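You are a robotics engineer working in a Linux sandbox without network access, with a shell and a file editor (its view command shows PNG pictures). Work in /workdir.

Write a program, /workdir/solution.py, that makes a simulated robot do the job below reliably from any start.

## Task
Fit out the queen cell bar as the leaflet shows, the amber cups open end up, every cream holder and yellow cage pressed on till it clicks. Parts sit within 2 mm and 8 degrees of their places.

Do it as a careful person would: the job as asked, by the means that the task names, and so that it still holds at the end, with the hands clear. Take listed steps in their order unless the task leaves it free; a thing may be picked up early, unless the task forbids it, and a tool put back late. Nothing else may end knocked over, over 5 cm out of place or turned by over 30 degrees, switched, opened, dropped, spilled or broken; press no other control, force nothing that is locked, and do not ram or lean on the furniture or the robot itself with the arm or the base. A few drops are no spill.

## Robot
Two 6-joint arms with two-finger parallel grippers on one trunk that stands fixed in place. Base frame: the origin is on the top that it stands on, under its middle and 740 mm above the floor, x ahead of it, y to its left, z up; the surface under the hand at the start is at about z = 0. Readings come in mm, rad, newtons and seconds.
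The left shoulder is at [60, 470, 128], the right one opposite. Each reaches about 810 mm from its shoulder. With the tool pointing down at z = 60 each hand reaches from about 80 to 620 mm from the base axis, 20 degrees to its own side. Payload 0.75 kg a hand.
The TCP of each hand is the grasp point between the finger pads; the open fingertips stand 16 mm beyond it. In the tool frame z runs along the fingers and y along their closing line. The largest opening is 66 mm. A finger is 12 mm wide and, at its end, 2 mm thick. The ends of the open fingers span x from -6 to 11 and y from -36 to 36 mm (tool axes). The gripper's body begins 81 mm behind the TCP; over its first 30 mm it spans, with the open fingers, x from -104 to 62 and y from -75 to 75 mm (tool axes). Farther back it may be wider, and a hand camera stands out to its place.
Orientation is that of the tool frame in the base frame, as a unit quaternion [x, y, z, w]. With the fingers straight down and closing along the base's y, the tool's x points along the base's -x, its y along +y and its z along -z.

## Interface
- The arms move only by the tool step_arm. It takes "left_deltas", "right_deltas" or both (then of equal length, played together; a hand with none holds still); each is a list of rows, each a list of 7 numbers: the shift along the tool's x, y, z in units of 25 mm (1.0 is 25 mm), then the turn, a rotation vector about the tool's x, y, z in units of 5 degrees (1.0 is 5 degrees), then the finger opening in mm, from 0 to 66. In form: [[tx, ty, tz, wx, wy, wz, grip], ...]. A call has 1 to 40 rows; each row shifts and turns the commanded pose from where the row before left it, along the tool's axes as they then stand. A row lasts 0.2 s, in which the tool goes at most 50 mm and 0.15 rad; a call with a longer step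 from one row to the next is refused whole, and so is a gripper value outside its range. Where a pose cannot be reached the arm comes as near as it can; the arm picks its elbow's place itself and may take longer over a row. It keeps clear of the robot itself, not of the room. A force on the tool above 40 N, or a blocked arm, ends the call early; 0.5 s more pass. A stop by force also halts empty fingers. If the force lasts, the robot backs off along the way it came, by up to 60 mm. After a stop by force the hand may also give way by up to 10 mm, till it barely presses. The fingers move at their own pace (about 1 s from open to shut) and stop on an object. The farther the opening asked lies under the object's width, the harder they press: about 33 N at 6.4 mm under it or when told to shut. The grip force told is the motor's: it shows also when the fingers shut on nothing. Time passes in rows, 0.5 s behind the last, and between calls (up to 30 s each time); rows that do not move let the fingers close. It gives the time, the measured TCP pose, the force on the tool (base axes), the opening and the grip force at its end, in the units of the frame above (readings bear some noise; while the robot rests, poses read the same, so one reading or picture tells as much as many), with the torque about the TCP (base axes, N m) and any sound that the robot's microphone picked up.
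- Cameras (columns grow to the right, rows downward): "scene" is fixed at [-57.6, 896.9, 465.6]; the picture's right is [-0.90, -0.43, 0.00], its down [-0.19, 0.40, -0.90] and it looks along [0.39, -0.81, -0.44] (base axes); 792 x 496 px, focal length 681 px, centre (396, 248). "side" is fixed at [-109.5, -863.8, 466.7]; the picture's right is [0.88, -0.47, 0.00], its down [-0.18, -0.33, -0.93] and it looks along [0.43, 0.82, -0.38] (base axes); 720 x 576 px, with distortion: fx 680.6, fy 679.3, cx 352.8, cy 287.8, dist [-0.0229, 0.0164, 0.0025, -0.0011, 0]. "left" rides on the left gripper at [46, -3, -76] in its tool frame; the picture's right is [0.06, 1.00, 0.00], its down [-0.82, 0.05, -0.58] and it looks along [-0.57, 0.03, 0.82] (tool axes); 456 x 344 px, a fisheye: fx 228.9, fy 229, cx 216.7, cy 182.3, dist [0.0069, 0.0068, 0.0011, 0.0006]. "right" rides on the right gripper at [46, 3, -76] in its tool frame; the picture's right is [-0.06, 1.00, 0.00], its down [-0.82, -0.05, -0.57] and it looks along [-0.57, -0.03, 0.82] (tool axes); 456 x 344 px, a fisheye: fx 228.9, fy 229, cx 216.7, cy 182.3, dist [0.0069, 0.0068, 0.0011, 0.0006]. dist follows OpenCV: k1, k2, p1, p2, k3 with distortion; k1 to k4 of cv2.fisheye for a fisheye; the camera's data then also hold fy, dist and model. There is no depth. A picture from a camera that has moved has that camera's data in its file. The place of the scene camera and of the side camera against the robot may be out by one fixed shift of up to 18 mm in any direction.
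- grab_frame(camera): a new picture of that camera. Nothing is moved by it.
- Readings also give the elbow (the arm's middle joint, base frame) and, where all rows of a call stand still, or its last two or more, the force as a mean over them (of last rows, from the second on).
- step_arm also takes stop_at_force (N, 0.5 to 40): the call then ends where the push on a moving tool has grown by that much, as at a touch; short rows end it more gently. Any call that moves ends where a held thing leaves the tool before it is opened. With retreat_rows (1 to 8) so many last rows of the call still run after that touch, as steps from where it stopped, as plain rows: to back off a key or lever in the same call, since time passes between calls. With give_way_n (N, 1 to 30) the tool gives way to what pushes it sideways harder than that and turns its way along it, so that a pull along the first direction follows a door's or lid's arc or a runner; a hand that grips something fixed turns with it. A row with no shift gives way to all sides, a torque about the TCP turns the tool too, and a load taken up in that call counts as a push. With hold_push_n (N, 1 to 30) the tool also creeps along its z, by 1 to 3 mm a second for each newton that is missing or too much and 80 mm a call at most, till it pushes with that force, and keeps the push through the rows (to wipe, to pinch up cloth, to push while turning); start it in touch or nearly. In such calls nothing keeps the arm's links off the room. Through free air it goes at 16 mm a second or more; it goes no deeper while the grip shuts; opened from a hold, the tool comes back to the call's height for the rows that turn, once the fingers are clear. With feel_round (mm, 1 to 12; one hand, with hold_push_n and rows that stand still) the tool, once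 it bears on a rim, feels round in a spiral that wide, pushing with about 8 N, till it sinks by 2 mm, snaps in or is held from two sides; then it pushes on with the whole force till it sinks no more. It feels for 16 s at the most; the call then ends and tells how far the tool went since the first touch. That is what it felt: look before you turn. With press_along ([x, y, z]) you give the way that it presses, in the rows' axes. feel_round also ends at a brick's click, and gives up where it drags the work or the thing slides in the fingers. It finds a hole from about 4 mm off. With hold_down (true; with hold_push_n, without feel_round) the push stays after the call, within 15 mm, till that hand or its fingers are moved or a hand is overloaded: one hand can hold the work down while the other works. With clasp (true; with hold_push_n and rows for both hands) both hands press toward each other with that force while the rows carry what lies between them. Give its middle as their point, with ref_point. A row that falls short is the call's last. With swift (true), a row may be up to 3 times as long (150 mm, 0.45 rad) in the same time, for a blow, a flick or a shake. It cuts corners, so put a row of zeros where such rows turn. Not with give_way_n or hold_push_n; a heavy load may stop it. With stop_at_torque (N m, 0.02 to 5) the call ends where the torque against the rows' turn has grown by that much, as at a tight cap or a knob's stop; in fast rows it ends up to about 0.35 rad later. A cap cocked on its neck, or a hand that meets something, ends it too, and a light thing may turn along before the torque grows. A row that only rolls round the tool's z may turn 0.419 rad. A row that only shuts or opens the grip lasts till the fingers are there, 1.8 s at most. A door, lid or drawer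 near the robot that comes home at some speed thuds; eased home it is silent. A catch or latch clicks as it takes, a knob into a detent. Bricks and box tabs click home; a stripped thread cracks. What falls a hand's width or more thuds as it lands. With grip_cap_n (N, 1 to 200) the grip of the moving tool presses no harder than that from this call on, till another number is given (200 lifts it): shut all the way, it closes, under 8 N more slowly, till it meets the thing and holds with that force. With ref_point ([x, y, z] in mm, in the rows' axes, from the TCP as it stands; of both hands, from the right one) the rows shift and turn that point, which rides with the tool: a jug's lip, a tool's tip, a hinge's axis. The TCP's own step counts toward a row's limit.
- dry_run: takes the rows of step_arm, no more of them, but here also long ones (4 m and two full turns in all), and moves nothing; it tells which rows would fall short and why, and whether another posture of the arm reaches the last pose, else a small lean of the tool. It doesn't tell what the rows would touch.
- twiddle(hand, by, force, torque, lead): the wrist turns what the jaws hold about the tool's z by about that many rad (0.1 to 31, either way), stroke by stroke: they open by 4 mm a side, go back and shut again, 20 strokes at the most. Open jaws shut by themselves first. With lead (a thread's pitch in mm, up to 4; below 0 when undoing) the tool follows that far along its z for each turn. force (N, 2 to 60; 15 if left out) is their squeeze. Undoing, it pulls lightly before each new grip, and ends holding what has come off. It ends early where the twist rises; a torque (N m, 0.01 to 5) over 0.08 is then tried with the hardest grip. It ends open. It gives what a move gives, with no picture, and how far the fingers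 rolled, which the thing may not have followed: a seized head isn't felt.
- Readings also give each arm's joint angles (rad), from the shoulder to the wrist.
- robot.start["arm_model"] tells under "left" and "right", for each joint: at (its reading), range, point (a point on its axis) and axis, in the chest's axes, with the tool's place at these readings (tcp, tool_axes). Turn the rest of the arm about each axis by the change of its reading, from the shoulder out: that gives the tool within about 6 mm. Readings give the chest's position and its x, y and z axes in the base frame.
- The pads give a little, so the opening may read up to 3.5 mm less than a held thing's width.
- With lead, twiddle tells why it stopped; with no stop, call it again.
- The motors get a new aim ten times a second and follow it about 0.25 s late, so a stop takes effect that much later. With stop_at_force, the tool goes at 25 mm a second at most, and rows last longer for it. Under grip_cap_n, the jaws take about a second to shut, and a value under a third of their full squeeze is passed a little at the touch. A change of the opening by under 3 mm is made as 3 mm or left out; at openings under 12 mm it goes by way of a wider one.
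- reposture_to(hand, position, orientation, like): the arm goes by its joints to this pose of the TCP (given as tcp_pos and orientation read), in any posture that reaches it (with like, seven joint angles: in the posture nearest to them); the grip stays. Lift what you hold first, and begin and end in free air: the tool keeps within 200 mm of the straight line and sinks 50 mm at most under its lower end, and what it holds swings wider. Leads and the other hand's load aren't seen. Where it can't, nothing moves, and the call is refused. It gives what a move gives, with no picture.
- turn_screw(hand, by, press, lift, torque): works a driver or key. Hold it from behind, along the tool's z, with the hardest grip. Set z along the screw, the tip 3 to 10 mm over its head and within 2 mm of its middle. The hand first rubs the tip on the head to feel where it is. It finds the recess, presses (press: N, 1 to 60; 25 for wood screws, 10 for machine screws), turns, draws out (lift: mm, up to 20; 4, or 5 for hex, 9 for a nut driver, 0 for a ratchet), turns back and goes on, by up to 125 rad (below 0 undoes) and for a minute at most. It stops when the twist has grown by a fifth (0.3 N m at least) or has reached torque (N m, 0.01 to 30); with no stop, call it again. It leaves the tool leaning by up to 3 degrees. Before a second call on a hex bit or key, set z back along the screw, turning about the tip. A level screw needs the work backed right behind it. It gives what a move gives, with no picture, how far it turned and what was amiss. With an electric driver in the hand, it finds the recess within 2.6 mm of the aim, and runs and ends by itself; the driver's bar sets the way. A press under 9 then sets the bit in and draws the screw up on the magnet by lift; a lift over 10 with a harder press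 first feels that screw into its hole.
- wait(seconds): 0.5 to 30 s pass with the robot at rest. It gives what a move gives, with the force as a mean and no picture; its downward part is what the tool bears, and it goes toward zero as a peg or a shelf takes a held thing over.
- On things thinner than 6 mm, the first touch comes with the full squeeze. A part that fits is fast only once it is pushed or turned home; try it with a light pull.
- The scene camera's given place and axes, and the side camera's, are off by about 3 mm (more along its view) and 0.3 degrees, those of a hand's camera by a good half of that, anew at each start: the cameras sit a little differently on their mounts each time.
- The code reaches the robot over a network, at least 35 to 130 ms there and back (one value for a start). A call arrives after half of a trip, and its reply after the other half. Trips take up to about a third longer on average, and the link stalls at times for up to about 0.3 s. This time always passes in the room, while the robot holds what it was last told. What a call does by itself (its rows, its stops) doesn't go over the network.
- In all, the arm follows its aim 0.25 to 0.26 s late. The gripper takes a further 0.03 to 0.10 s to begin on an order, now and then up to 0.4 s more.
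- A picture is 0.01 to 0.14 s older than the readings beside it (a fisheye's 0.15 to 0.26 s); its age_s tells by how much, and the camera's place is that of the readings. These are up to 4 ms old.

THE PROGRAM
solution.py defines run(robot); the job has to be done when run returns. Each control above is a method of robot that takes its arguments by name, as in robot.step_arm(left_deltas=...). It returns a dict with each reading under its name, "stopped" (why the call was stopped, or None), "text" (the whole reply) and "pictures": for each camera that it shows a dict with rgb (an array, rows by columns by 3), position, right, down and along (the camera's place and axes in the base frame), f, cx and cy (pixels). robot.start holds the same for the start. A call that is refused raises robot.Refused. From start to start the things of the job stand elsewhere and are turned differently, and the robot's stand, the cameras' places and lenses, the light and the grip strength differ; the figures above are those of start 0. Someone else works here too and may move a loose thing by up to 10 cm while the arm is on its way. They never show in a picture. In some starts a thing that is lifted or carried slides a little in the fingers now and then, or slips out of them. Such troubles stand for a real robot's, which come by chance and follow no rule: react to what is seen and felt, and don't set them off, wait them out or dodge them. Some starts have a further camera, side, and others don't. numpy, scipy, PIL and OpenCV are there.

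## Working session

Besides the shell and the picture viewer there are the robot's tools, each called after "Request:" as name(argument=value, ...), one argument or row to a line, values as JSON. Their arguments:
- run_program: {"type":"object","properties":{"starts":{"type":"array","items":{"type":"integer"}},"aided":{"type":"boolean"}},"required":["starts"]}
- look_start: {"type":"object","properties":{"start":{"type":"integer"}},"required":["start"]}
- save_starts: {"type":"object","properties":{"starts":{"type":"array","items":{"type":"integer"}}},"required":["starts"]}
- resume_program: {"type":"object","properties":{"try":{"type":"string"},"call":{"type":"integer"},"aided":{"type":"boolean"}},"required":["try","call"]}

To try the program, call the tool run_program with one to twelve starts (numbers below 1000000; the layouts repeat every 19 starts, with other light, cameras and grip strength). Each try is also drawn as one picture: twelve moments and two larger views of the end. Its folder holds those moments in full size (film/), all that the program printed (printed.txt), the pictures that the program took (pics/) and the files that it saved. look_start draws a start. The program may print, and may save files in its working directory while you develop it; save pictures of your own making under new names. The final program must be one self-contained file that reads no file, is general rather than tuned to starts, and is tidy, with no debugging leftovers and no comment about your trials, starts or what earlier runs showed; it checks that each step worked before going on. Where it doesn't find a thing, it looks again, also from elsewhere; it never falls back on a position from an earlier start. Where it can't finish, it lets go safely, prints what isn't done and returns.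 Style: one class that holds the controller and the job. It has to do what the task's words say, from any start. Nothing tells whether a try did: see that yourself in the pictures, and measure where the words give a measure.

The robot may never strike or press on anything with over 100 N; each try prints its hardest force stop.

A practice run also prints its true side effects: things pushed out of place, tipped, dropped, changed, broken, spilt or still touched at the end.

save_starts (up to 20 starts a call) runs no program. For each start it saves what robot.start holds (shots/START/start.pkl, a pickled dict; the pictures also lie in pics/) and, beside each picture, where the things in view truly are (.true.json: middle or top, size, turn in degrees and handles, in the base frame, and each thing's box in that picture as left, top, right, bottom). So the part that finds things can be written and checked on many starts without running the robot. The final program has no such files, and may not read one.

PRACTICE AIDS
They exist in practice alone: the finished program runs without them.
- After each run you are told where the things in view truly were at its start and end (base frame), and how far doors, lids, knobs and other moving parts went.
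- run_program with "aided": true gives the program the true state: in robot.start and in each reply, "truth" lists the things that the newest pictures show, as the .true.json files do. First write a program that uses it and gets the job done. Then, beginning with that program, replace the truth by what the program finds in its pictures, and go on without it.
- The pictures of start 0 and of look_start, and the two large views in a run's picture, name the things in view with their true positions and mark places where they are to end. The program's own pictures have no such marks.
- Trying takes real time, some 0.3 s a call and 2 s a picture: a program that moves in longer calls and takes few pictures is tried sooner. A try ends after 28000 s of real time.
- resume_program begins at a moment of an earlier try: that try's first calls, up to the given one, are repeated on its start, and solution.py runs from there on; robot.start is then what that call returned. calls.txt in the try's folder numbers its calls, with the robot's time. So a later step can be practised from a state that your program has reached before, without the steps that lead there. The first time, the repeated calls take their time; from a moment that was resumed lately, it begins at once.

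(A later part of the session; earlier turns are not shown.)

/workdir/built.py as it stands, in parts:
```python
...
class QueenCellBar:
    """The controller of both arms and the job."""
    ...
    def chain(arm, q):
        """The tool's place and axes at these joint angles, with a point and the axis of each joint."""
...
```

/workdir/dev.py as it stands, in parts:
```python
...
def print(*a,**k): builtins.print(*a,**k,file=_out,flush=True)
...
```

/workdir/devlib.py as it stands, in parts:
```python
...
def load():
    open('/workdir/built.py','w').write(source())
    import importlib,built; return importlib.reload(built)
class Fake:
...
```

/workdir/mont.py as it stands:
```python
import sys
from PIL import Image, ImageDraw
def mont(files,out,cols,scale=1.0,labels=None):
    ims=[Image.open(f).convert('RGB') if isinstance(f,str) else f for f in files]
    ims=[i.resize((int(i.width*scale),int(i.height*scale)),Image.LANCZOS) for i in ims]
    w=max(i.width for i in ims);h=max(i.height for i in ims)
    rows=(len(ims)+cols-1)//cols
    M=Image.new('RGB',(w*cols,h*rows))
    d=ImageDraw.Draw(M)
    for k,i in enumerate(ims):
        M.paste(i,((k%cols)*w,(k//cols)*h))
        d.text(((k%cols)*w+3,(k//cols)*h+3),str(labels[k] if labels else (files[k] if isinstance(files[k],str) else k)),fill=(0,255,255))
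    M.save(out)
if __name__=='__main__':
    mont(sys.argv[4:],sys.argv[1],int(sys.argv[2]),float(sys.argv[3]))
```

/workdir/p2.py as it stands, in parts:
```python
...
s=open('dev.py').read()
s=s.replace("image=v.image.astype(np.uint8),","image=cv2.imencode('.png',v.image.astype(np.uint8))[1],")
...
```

View /workdir/v/a.png

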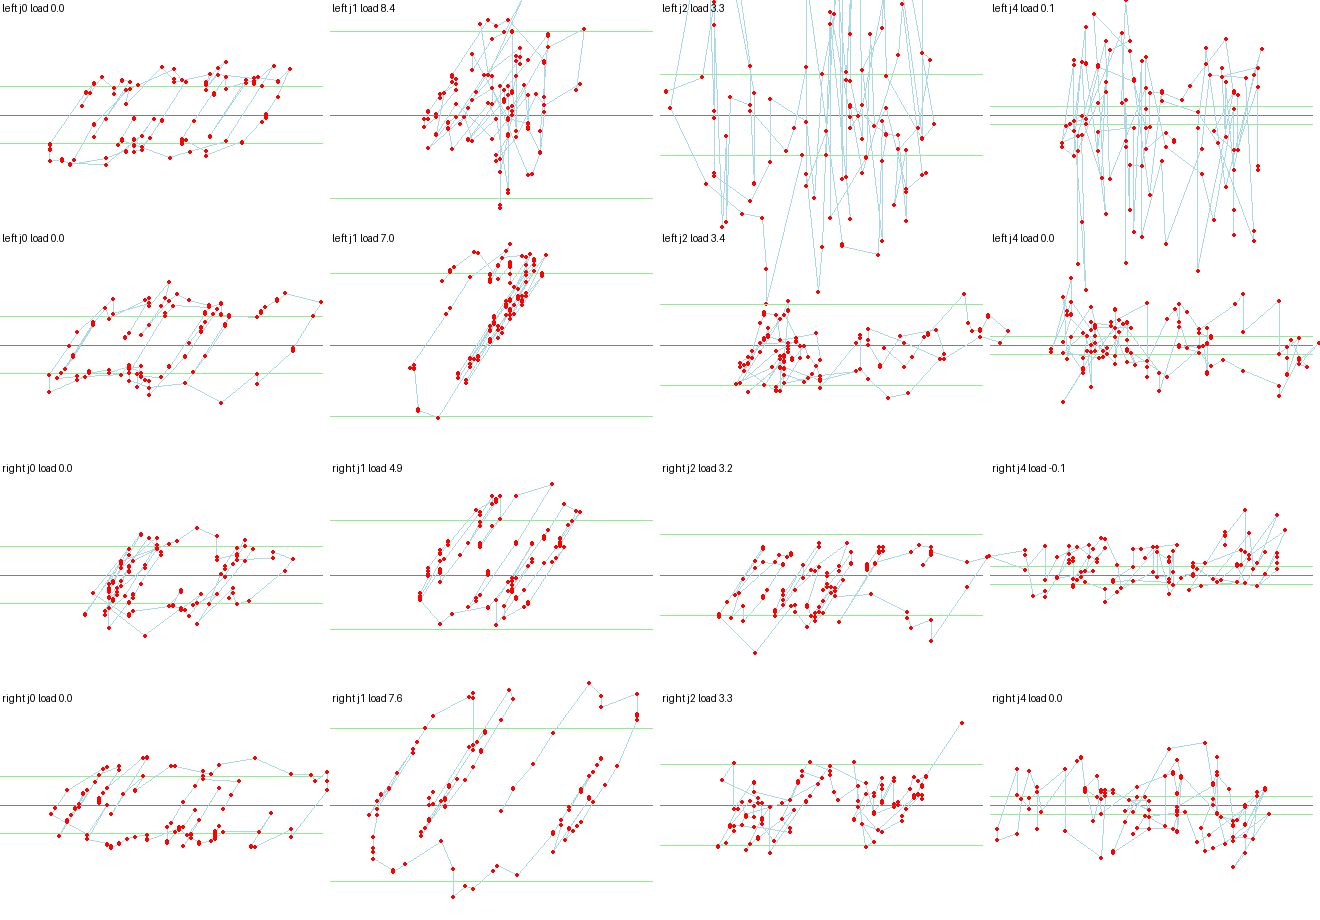

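```bash
cd /workdir && cat > e6.py <<'E'
from devlib import *
M=load(); J=M.QueenCellBar(Fake(pickle.load(open('shots/0/start.pkl','rb'))))
np.set_printoptions(precision=1)
R=pickle.load(open(f'runs/029_start28/exp.pkl','rb'))
for e in R[:3:2]:
    S=e['S']; arm=J.arms[e['hand']]; print(e['hand'],S[0,6:12].round(2).tolist(),'crank',arm.crank)
    for k in range(8,36):
        pc=J.chain(arm,S[k,:6])[0]-J.chain(arm,S[k-1,:6])[0]; pq=J.chain(arm,S[k,6:12])[0]-J.chain(arm,S[k-1,6:12])[0]
        print(k,'dcmd',((S[k,:6]-S[k-1,:6])*1e3).round().astype(int),'dq',(S[k,6:12]-S[k-1,6:12])*1e3,'dP cmd',pc,'got',pq,'dt %.2f'%(S[k,12]-S[k-1,12]))
E
python3 e6.py; sed -n '30,36p' runs/029_start28/calls.txt | cut -c1-400; ls runs/029_start28
```

```text
left [1.31, 0.82, 0.41, -0.22, 1.75, -2.23] crank 0.19601342588567652
8 dcmd [-9  5  2 -9  0  3] dq [ -9.2   5.9  37.4  -7.4 -21.4   1.3] dP cmd [ 6.6  2.2 -3.2] got [  6.9   1.  -14.1] dt 0.90
9 dcmd [-2  0  0 -1  5 -1] dq [-2.5  0.6  9.2 -0.3 -6.7 -0.2] dP cmd [ 1.   1.4 -0.2] got [ 1.6  0.1 -3. ] dt 0.80
10 dcmd [0 0 0 0 0 0] dq [-0.1 -0.4  0.4  0.   0.1 -0. ] dP cmd [0. 0. 0.] got [0.  0.1 0.1] dt 0.80
11 dcmd [ 0 -1  9  2  9  0] dq [ 0.1 -7.5 13.2 -2.2 11.4  6.6] dP cmd [-1.2  2.3 -2.7] got [-0.8  3.9 -0.1] dt 0.80
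12 dcmd [ 0 -3  5  0  0 -1] dq [-0.2  0.5 -1.5 -0.  -0.4 -0.2] dP cmd [-0.2  0.6  0.1] got [ 0.2 -0.2  0.2] dt 0.90
13 dcmd [-3 -1  0 -2  3 -1] dq [ -2.7  -0.8 -10.6   0.1  11.2  -0.4] dP cmd [1.8 1.4 0.5] got [1.  1.7 3.4] dt 0.90
14 dcmd [ 0 -9  9 -5  0 -5] dq [-1.9 -3.4 12.8 -3.2 -3.1 -2.7] dP cmd [0.5 1.8 2.5] got [ 1.4  1.4 -1.8] dt 1.10
15 dcmd [ 0 -2  2  0  0  0] dq [-0.1 -6.  14.8 -1.7 -8.7  0.6] dP cmd [-0.1  0.3  0.5] got [ 0.4  0.2 -0.8] dt 0.80
16 dcmd [ 0 -9  2 -1  5 -1] dq [ -0.7  -3.7 -18.8  -0.1  20.   -3.7] dP cmd [-0.4  1.9  4.4] got [-0.4  2.4  7.4] dt 0.80
17 dcmd [ 0  5  3  1  9 -9] dq [ -0.1   0.7  -6.9  -1.8  13.4 -12.4] dP cmd [-0.7  1.4 -4.2] got [-0.3  2.   1.4] dt 1.10
18 dcmd [ 9  0  0  9  3 -5] dq [  0.3  -0.  -10.4   7.1  10.8  -1.7] dP cmd [-6.6 -1.9 -0.5] got [-1.9  0.6  2.6] dt 0.80
19 dcmd [0 2 3 9 5 0] dq [  0.2   1.   24.3  10.4 -13.5  -5. ] dP cmd [-2.   0.4 -2.6] got [-1.7 -1.2 -8.1] dt 0.80
20 dcmd [2 9 1 0 0 5] dq [  0.3   2.3 -13.6   3.8  16.9   3.3] dP cmd [-0.9 -1.  -5.4] got [-1.5  1.5  2.3] dt 0.90
21 dcmd [0 0 0 0 0 0] dq [ 0.2  4.7 -9.4 -0.1  4.1  0.6] dP cmd [0. 0. 0.] got [-0.  -0.4  0.1] dt 0.90
22 dcmd [-1  9  0  5  0 -3] dq [  0.5   1.7  16.2   3.5 -14.1  -1.7] dP cmd [-0.2 -0.7 -5.3] got [-0.4 -1.6 -5.7] dt 0.80
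23 dcmd [-2  5  0 -2 -5 -3] dq [ 0.1  0.6  7.9  1.3 -8.1  0. ] dP cmd [ 1.8 -0.7 -2.6] got [ 0.  -0.9 -2.6] dt 0.80
24 dcmd [ 5  0  3 -2  5  0] dq [ 0.3  0.3 12.6 -2.7 -1.7 -0.5] dP cmd [-2.7  0.4 -1. ] got [ 0.1  1.  -3.9] dt 0.80
25 dcmd [ 3 -2 -1  2 -9  9] dq [  4.8  13.9 -40.2  -1.   20.9  -0. ] dP cmd [-1.4 -2.4  1.6] got [-2.4 -1.5  3.9] dt 0.80
26 dcmd [ 0  0 -3  1  0  0] dq [  0.9   3.5  25.2  -1.9 -23.8   5.2] dP cmd [-0.1 -0.3  0.9] got [ 0.7 -2.3 -9.1] dt 0.80
27 dcmd [ 2 -3  0  3  2  0] dq [-0.1 -7.  17.5  9.3 -8.7  2.1] dP cmd [-1.8 -0.   1.5] got [-1.7 -0.1 -1.5] dt 1.00
28 dcmd [0 0 1 1 0 2] dq [-0.2 -5.6  8.   0.5 -2.6 -0.7] dP cmd [-0.2  0.  -0.3] got [-0.1  0.6  0.8] dt 0.80
29 dcmd [ 2 -9 -5  5  5 -1] dq [  2.4  -1.7 -37.5   0.5  28.2   1. ] dP cmd [-2.3  0.4  6.4] got [-2.1  1.2 11.8] dt 0.90
30 dcmd [-9 -9  0  3  9  0] dq [  0.2 -14.8  32.3   7.7 -14.1  -1.5] dP cmd [3.6 3.9 4.7] got [-1.7  0.7 -1.4] dt 1.00
31 dcmd [ 3 -5  9  5 -2 -9] dq [-0.1  0.1 -1.  -0.5  2.4 -0.3] dP cmd [-2.7 -0.1 -0.1] got [0.  0.4 0.2] dt 0.80
32 dcmd [0 0 0 0 0 0] dq [ 0.  -0.1 -0.1 -0.   0.  -0. ] dP cmd [0. 0. 0.] got [-0.   0.   0.1] dt 0.80
33 dcmd [ 5  2  1 -1 -5 -3] dq [  0.2  -4.9 -19.6   0.3  10.8  -3.9] dP cmd [-2.2 -1.9 -1.3] got [-0.4  0.4  8.5] dt 1.00
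34 dcmd [ 3  3  1  0 -2 -1] dq [  2.2   1.5  16.4   0.1 -16.6  -3.5] dP cmd [-1.5 -1.1 -2. ] got [-0.6 -2.1 -5.5] dt 0.80
35 dcmd [ 9  0  3 -9  0  0] dq [ 6.3 -0.8 -0.  -1.4  9.1 -0.4] dP cmd [-3.3 -0.8 -0.6] got [-3.7  0.7  0.3] dt 0.90
right [0.88, 0.08, 1.61, 0.2, 1.61, 0.88] crank 0.19579892477270966
8 dcmd [ 3  2  0  0 -1 -3] dq [-0.  -0.3  0.4  0.1 -0.5 -0. ] dP cmd [-0.7  0.8 -0.7] got [-0. -0. -0.] dt 0.80
9 dcmd [ 0  5  1 -3 -1  0] dq [ 1.3 -0.  -0.  -5.7  0.2  0.8] dP cmd [ 0.7 -0.1 -2.2] got [ 0.4 -0.5 -0.2] dt 0.80
10 dcmd [0 0 0 0 0 0] dq [ 0.7 -0.5  0.6 -0.4 -0.3 -0.7] dP cmd [0. 0. 0.] got [-0.2  0.  -0. ] dt 0.80
11 dcmd [ 9 -1 -2  9  2  0] dq [ 8.7  0.2  0.3  6.6 -0.1  0.2] dP cmd [-4.   2.8  1.3] got [-3.6  2.5  0.1] dt 0.80
12 dcmd [ 0 -5 -9  2  3 -1] dq [-1.1 -0.8  0.6  2.4  2.8  0.5] dP cmd [0.3 1.1 4.4] got [-0.5 -0.5  0.3] dt 0.80
13 dcmd [ 5  1  9  9 -9 -9] dq [ 6.3  0.8 -0.9  6.4 -7.8 -6.5] dP cmd [-3.   2.  -2.7] got [-1.7  3.4  0. ] dt 0.90
14 dcmd [-2  0  9  1  3  0] dq [-0.1 -0.8  7.2  0.9 -2.3 -1.1] dP cmd [-1.2 -2.3 -2.4] got [-0.9 -0.9 -1.7] dt 0.80
15 dcmd [-9  0  2 -2  0  9] dq [-4.   0.7  0.8  1.2  1.2 -0.1] dP cmd [ 2.7 -2.3 -0.6] got [ 0.8 -0.9 -0.4] dt 0.80
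16 dcmd [-3  1  3 -2  5  9] dq [-2.4 -0.8  3.4  0.3  3.5  7.9] dP cmd [ 0.2 -2.1 -1.1] got [-0.3 -1.6 -0.5] dt 0.80
17 dcmd [-1  0  0 -9  0  5] dq [-3.  -0.1  0.8 -6.8  2.   2.8] dP cmd [ 1.6 -1.3 -0.4] got [ 1.5 -1.9 -0.4] dt 0.80
18 dcmd [-1 -1  0  0 -1  0] dq [-0.  -0.5  0.4 -0.1  1.3 -0.9] dP cmd [ 0.4 -0.1  0.3] got [-0.2 -0.3  0.1] dt 0.80
19 dcmd [ 1  9 -2  5  5  0] dq [-0.7  0.5 -0.3 -0.6  1.2  5.3] dP cmd [-1.   0.9 -2.3] got [ 0.2 -0.3 -0.1] dt 0.90
20 dcmd [-9 -1  2  0 -2  0] dq [-3.2  0.1 -0.1  0.4 -0.2  4.4] dP cmd [ 2.6 -1.8 -0.2] got [ 0.9 -0.5 -0. ] dt 0.80
21 dcmd [0 0 0 0 0 0] dq [ 0.1  0.4 -0.2 -0.8  0.4  1.1] dP cmd [0. 0. 0.] got [ 0.1 -0.1 -0.1] dt 0.80
22 dcmd [ 5  0  9  0 -5 -9] dq [-0.1 -0.4 10.8 -0.5 -7.5 -7.6] dP cmd [-2.2  0.1 -2.6] got [-0.6 -0.9 -3. ] dt 0.90
23 dcmd [-5  5  5  5 -5 -5] dq [-3.4 -0.4  4.2  6.6 -3.2 -9.9] dP cmd [ 0.8 -0.2 -3. ] got [-0.2 -0.1 -0.8] dt 0.80
24 dcmd [-1  3 -5  1 -3  0] dq [-0.7  4.1 -0.  -0.1  0.8 -0.5] dP cmd [1.4 1.4 0.2] got [ 0.3 -0.1 -1.4] dt 0.80
25 dcmd [ 0 -1 -9  2  0 -2] dq [ 0.1  0.7 -0.   2.9 -5.7  0.6] dP cmd [1.  1.8 2.9] got [ 0.3  1.3 -0.3] dt 0.80
26 dcmd [ 2 -1  0  0 -5  0] dq [ 0.2 -0.3 -3.5 -0.1 -1.   0.2] dP cmd [-0.   1.1  0.2] got [0.6 0.8 1. ] dt 0.80
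27 dcmd [-5 -2 -5  3 -9 -1] dq [ -2.4   0.2  -3.7   2.1 -11.2  -0.6] dP cmd [2.9 1.6 2. ] got [2.4 2.2 0.7] dt 0.90
28 dcmd [ 0  0 -1  2  9  0] dq [-0.3  0.2 -2.6  0.5  8.   0.4] dP cmd [-1.3 -0.9  0.6] got [-0.6 -0.7  0.9] dt 0.80
29 dcmd [-9  5  0 -5  0  0] dq [-4.4  0.4 -0.9 -0.1  0.7 -0.1] dP cmd [ 3.6 -2.2 -2. ] got [ 1.4 -0.8  0.1] dt 0.80
30 dcmd [-9 -5 -9  0  2 -1] dq [-13.7   0.4 -12.   -1.1   8.9  -3.2] dP cmd [ 3.5 -0.8  4.3] got [ 4.9 -2.   3.3] dt 0.80
31 dcmd [ 5  0 -9  3  3 -9] dq [-1.7 -0.4 -8.6  1.4  2.2 -1.3] dP cmd [-1.   2.5  2.7] got [1.3 1.  2.6] dt 0.80
32 dcmd [0 0 0 0 0 0] dq [-0.3  0.7 -1.4  0.8  0.9 -0. ] dP cmd [0. 0. 0.] got [0.1 0.2 0.2] dt 0.80
33 dcmd [ 5 -1  0  9  3 -2] dq [ 0.4 -0.8  0.5  8.5 -0.3 -2.2] dP cmd [-3.2  1.7  0.8] got [-1.4  1.1  0.5] dt 0.80
34 dcmd [ 3 -3  2  2  3 -2] dq [ 5.4 -0.3  0.2 -1.3  0.2 -2.3] dP cmd [-2.  -0.1  0.7] got [-1.5  0.8  0. ] dt 0.90
35 dcmd [ 0 -5 -5 -5  0 -3] dq [-0.1 -0.5  0.5  0.6  0.5 -3.5] dP cmd [ 1.2 -0.1  2.9] got [-0.2 -0.1  0.1] dt 0.80
30 43.2 s step_arm
31 44.0 s step_arm
32 44.8 s step_arm
33 45.6 s step_arm
34 46.4 s step_arm
35 47.4 s step_arm
36 48.2 s step_arm
calls.txt
exp.pkl
film
film.png
pics
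printed.txt
solution.py
```

```bash
cd /workdir && cat > e7.py <<'E'
from devlib import *
np.set_printoptions(precision=1)
Rs=[pickle.load(open(f'runs/029_start{s}/exp.pkl','rb')) for s in (28,31,38)]
for p in range(4):
    E=[R[p]['S'] for R in Rs]; print('posture',p,[ (S[0,8]-.196).round(2) for S in E])
    lag=np.array([(S[:,:6]-S[:,6:12])*1e3 for S in E]); lag-=lag.mean(1,keepdims=True)
    print(' sd lag',lag.std(1).mean(0),' sd of difference between starts/sqrt2',((lag[0]-lag[1]).std(0)+(lag[0]-lag[2]).std(0)+(lag[1]-lag[2]).std(0))/3/1.414)
    print(' zero rows elbow dq',np.array([(S[10::11,8]-S[9::11,8])*1e3 for S in E]).ravel())
    print(' autocorr elbow',[np.corrcoef(lag[0,k:,2],lag[0,:-k,2])[0,1].round(2) for k in (1,2,3,5)])
E
python3 e7.py
```

```text
posture 0 [np.float64(0.21), np.float64(0.23), np.float64(0.21)]
 sd lag [ 4.6  7.1 15.2  2.6  9.9  4.3]  sd of difference between starts/sqrt2 [ 1.2  5.7 15.4  1.9  9.9  2.6]
 zero rows elbow dq [  0.4  -9.4  -0.1  -0.3 -12.5  -0.4   0.   -3.9   0.1   0.    0.8  -0.2   0.4  -0.1   0.   -0.1   3.9   0.9  -2.   -1.5   1.3   0.1  -0.5  -1.3   5.8   0.    3.9  -0.9   2.   -0.2]
 autocorr elbow [np.float64(0.35), np.float64(0.14), np.float64(-0.03), np.float64(0.07)]
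posture 1 [np.float64(0.86), np.float64(0.87), np.float64(0.86)]
 sd lag [4.7 6.8 4.9 2.5 3.8 4.3]  sd of difference between starts/sqrt2 [1.3 1.7 3.7 1.8 3.3 2.2]
 zero rows elbow dq [ 0.3  0.7 -0.6 -0.5  0.2  0.1 -0.  -0.2  0.4 -1.5  2.9 -0.2 -0.4  0.6 -0.1 -0.4  0.3 -0.3 -1.2 -0.   0.4 -0.2  0.  -0.4 -0.2  0.7  0.2  0.  -0.1  0.2]
 autocorr elbow [np.float64(0.71), np.float64(0.4), np.float64(0.19), np.float64(0.04)]
posture 2 [np.float64(1.42), np.float64(1.43), np.float64(1.42)]
 sd lag [3.8 5.8 4.7 2.7 3.1 4.4]  sd of difference between starts/sqrt2 [1.3 1.7 2.3 1.7 2.4 2.2]
 zero rows elbow dq [ 0.6 -0.2 -1.4 -0.3  0.8 -0.  -0.8  0.3  0.   0.3  0.5  0.4 -0.  -1.2  0.1  0.4  0.2  0.3 -0.1 -0.1  0.1  0.2 -0.3 -0.4  0.5  0.6 -0.2  0.5 -0.8  0.5]
 autocorr elbow [np.float64(0.71), np.float64(0.48), np.float64(0.36), np.float64(0.08)]
posture 3 [np.float64(0.61), np.float64(0.61), np.float64(0.62)]
 sd lag [4.2 8.2 4.7 2.9 4.4 4.3]  sd of difference between starts/sqrt2 [1.1 2.3 4.2 2.1 4.1 2.1]
 zero rows elbow dq [ 0.1 -0.1  0.1 -1.1 -0.2 -1.  -0.8 -0.1  0.1  0.   0.3  0.2 -0.  -0.3  0.3 -0.4  0.1  0.1 -0.2 -0.3  0.   0.  -1.2 -0.5 -0.  -0.4  0.2  0.1 -1.2 -0.4]
 autocorr elbow [np.float64(0.66), np.float64(0.52), np.float64(0.45), np.float64(0.22)]
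```

```bash
cd /workdir && cat > e8.py <<'E'
from devlib import *
M=load(); J=M.QueenCellBar(Fake(pickle.load(open('shots/0/start.pkl','rb'))))
np.set_printoptions(precision=2)
Rs=[pickle.load(open(f'runs/029_start{s}/exp.pkl','rb')) for s in (28,31,38)]
arm=J.arms['left']; X=[]
for R in Rs:
    S=R[0]['S']; lag=(S[:,2]-S[:,8])*1e3; lag-=lag.mean()
    P=np.array([J.chain(arm,s[:6])[0] for s in S]); st=np.linalg.norm(np.diff(P,axis=0),axis=1)
    X+=list(zip(st,lag[1:],lag[:-1]))
X=np.array(X)
for lo,hi in ((0,1e-6),(1e-6,1.2),(1.2,2),(2,3),(3,4.5),(4.5,6),(6,20)):
    m=(X[:,0]>=lo)&(X[:,0]<hi); print(lo,hi,m.sum(),'sd lag',X[m,1].std().round(1),'corr with previous',np.corrcoef(X[m,1],X[m,2])[0,1].round(2))
E
python3 e8.py
```

```text
0 1e-06 30 sd lag 14.8 corr with previous 0.98
1e-06 1.2 30 sd lag 16.9 corr with previous 0.75
1.2 2 33 sd lag 12.9 corr with previous 0.5
2 3 60 sd lag 11.6 corr with previous 0.16
3 4.5 87 sd lag 16.8 corr with previous 0.29
4.5 6 51 sd lag 13.4 corr with previous 0.36
6 20 36 sd lag 18.7 corr with previous 0.23
```

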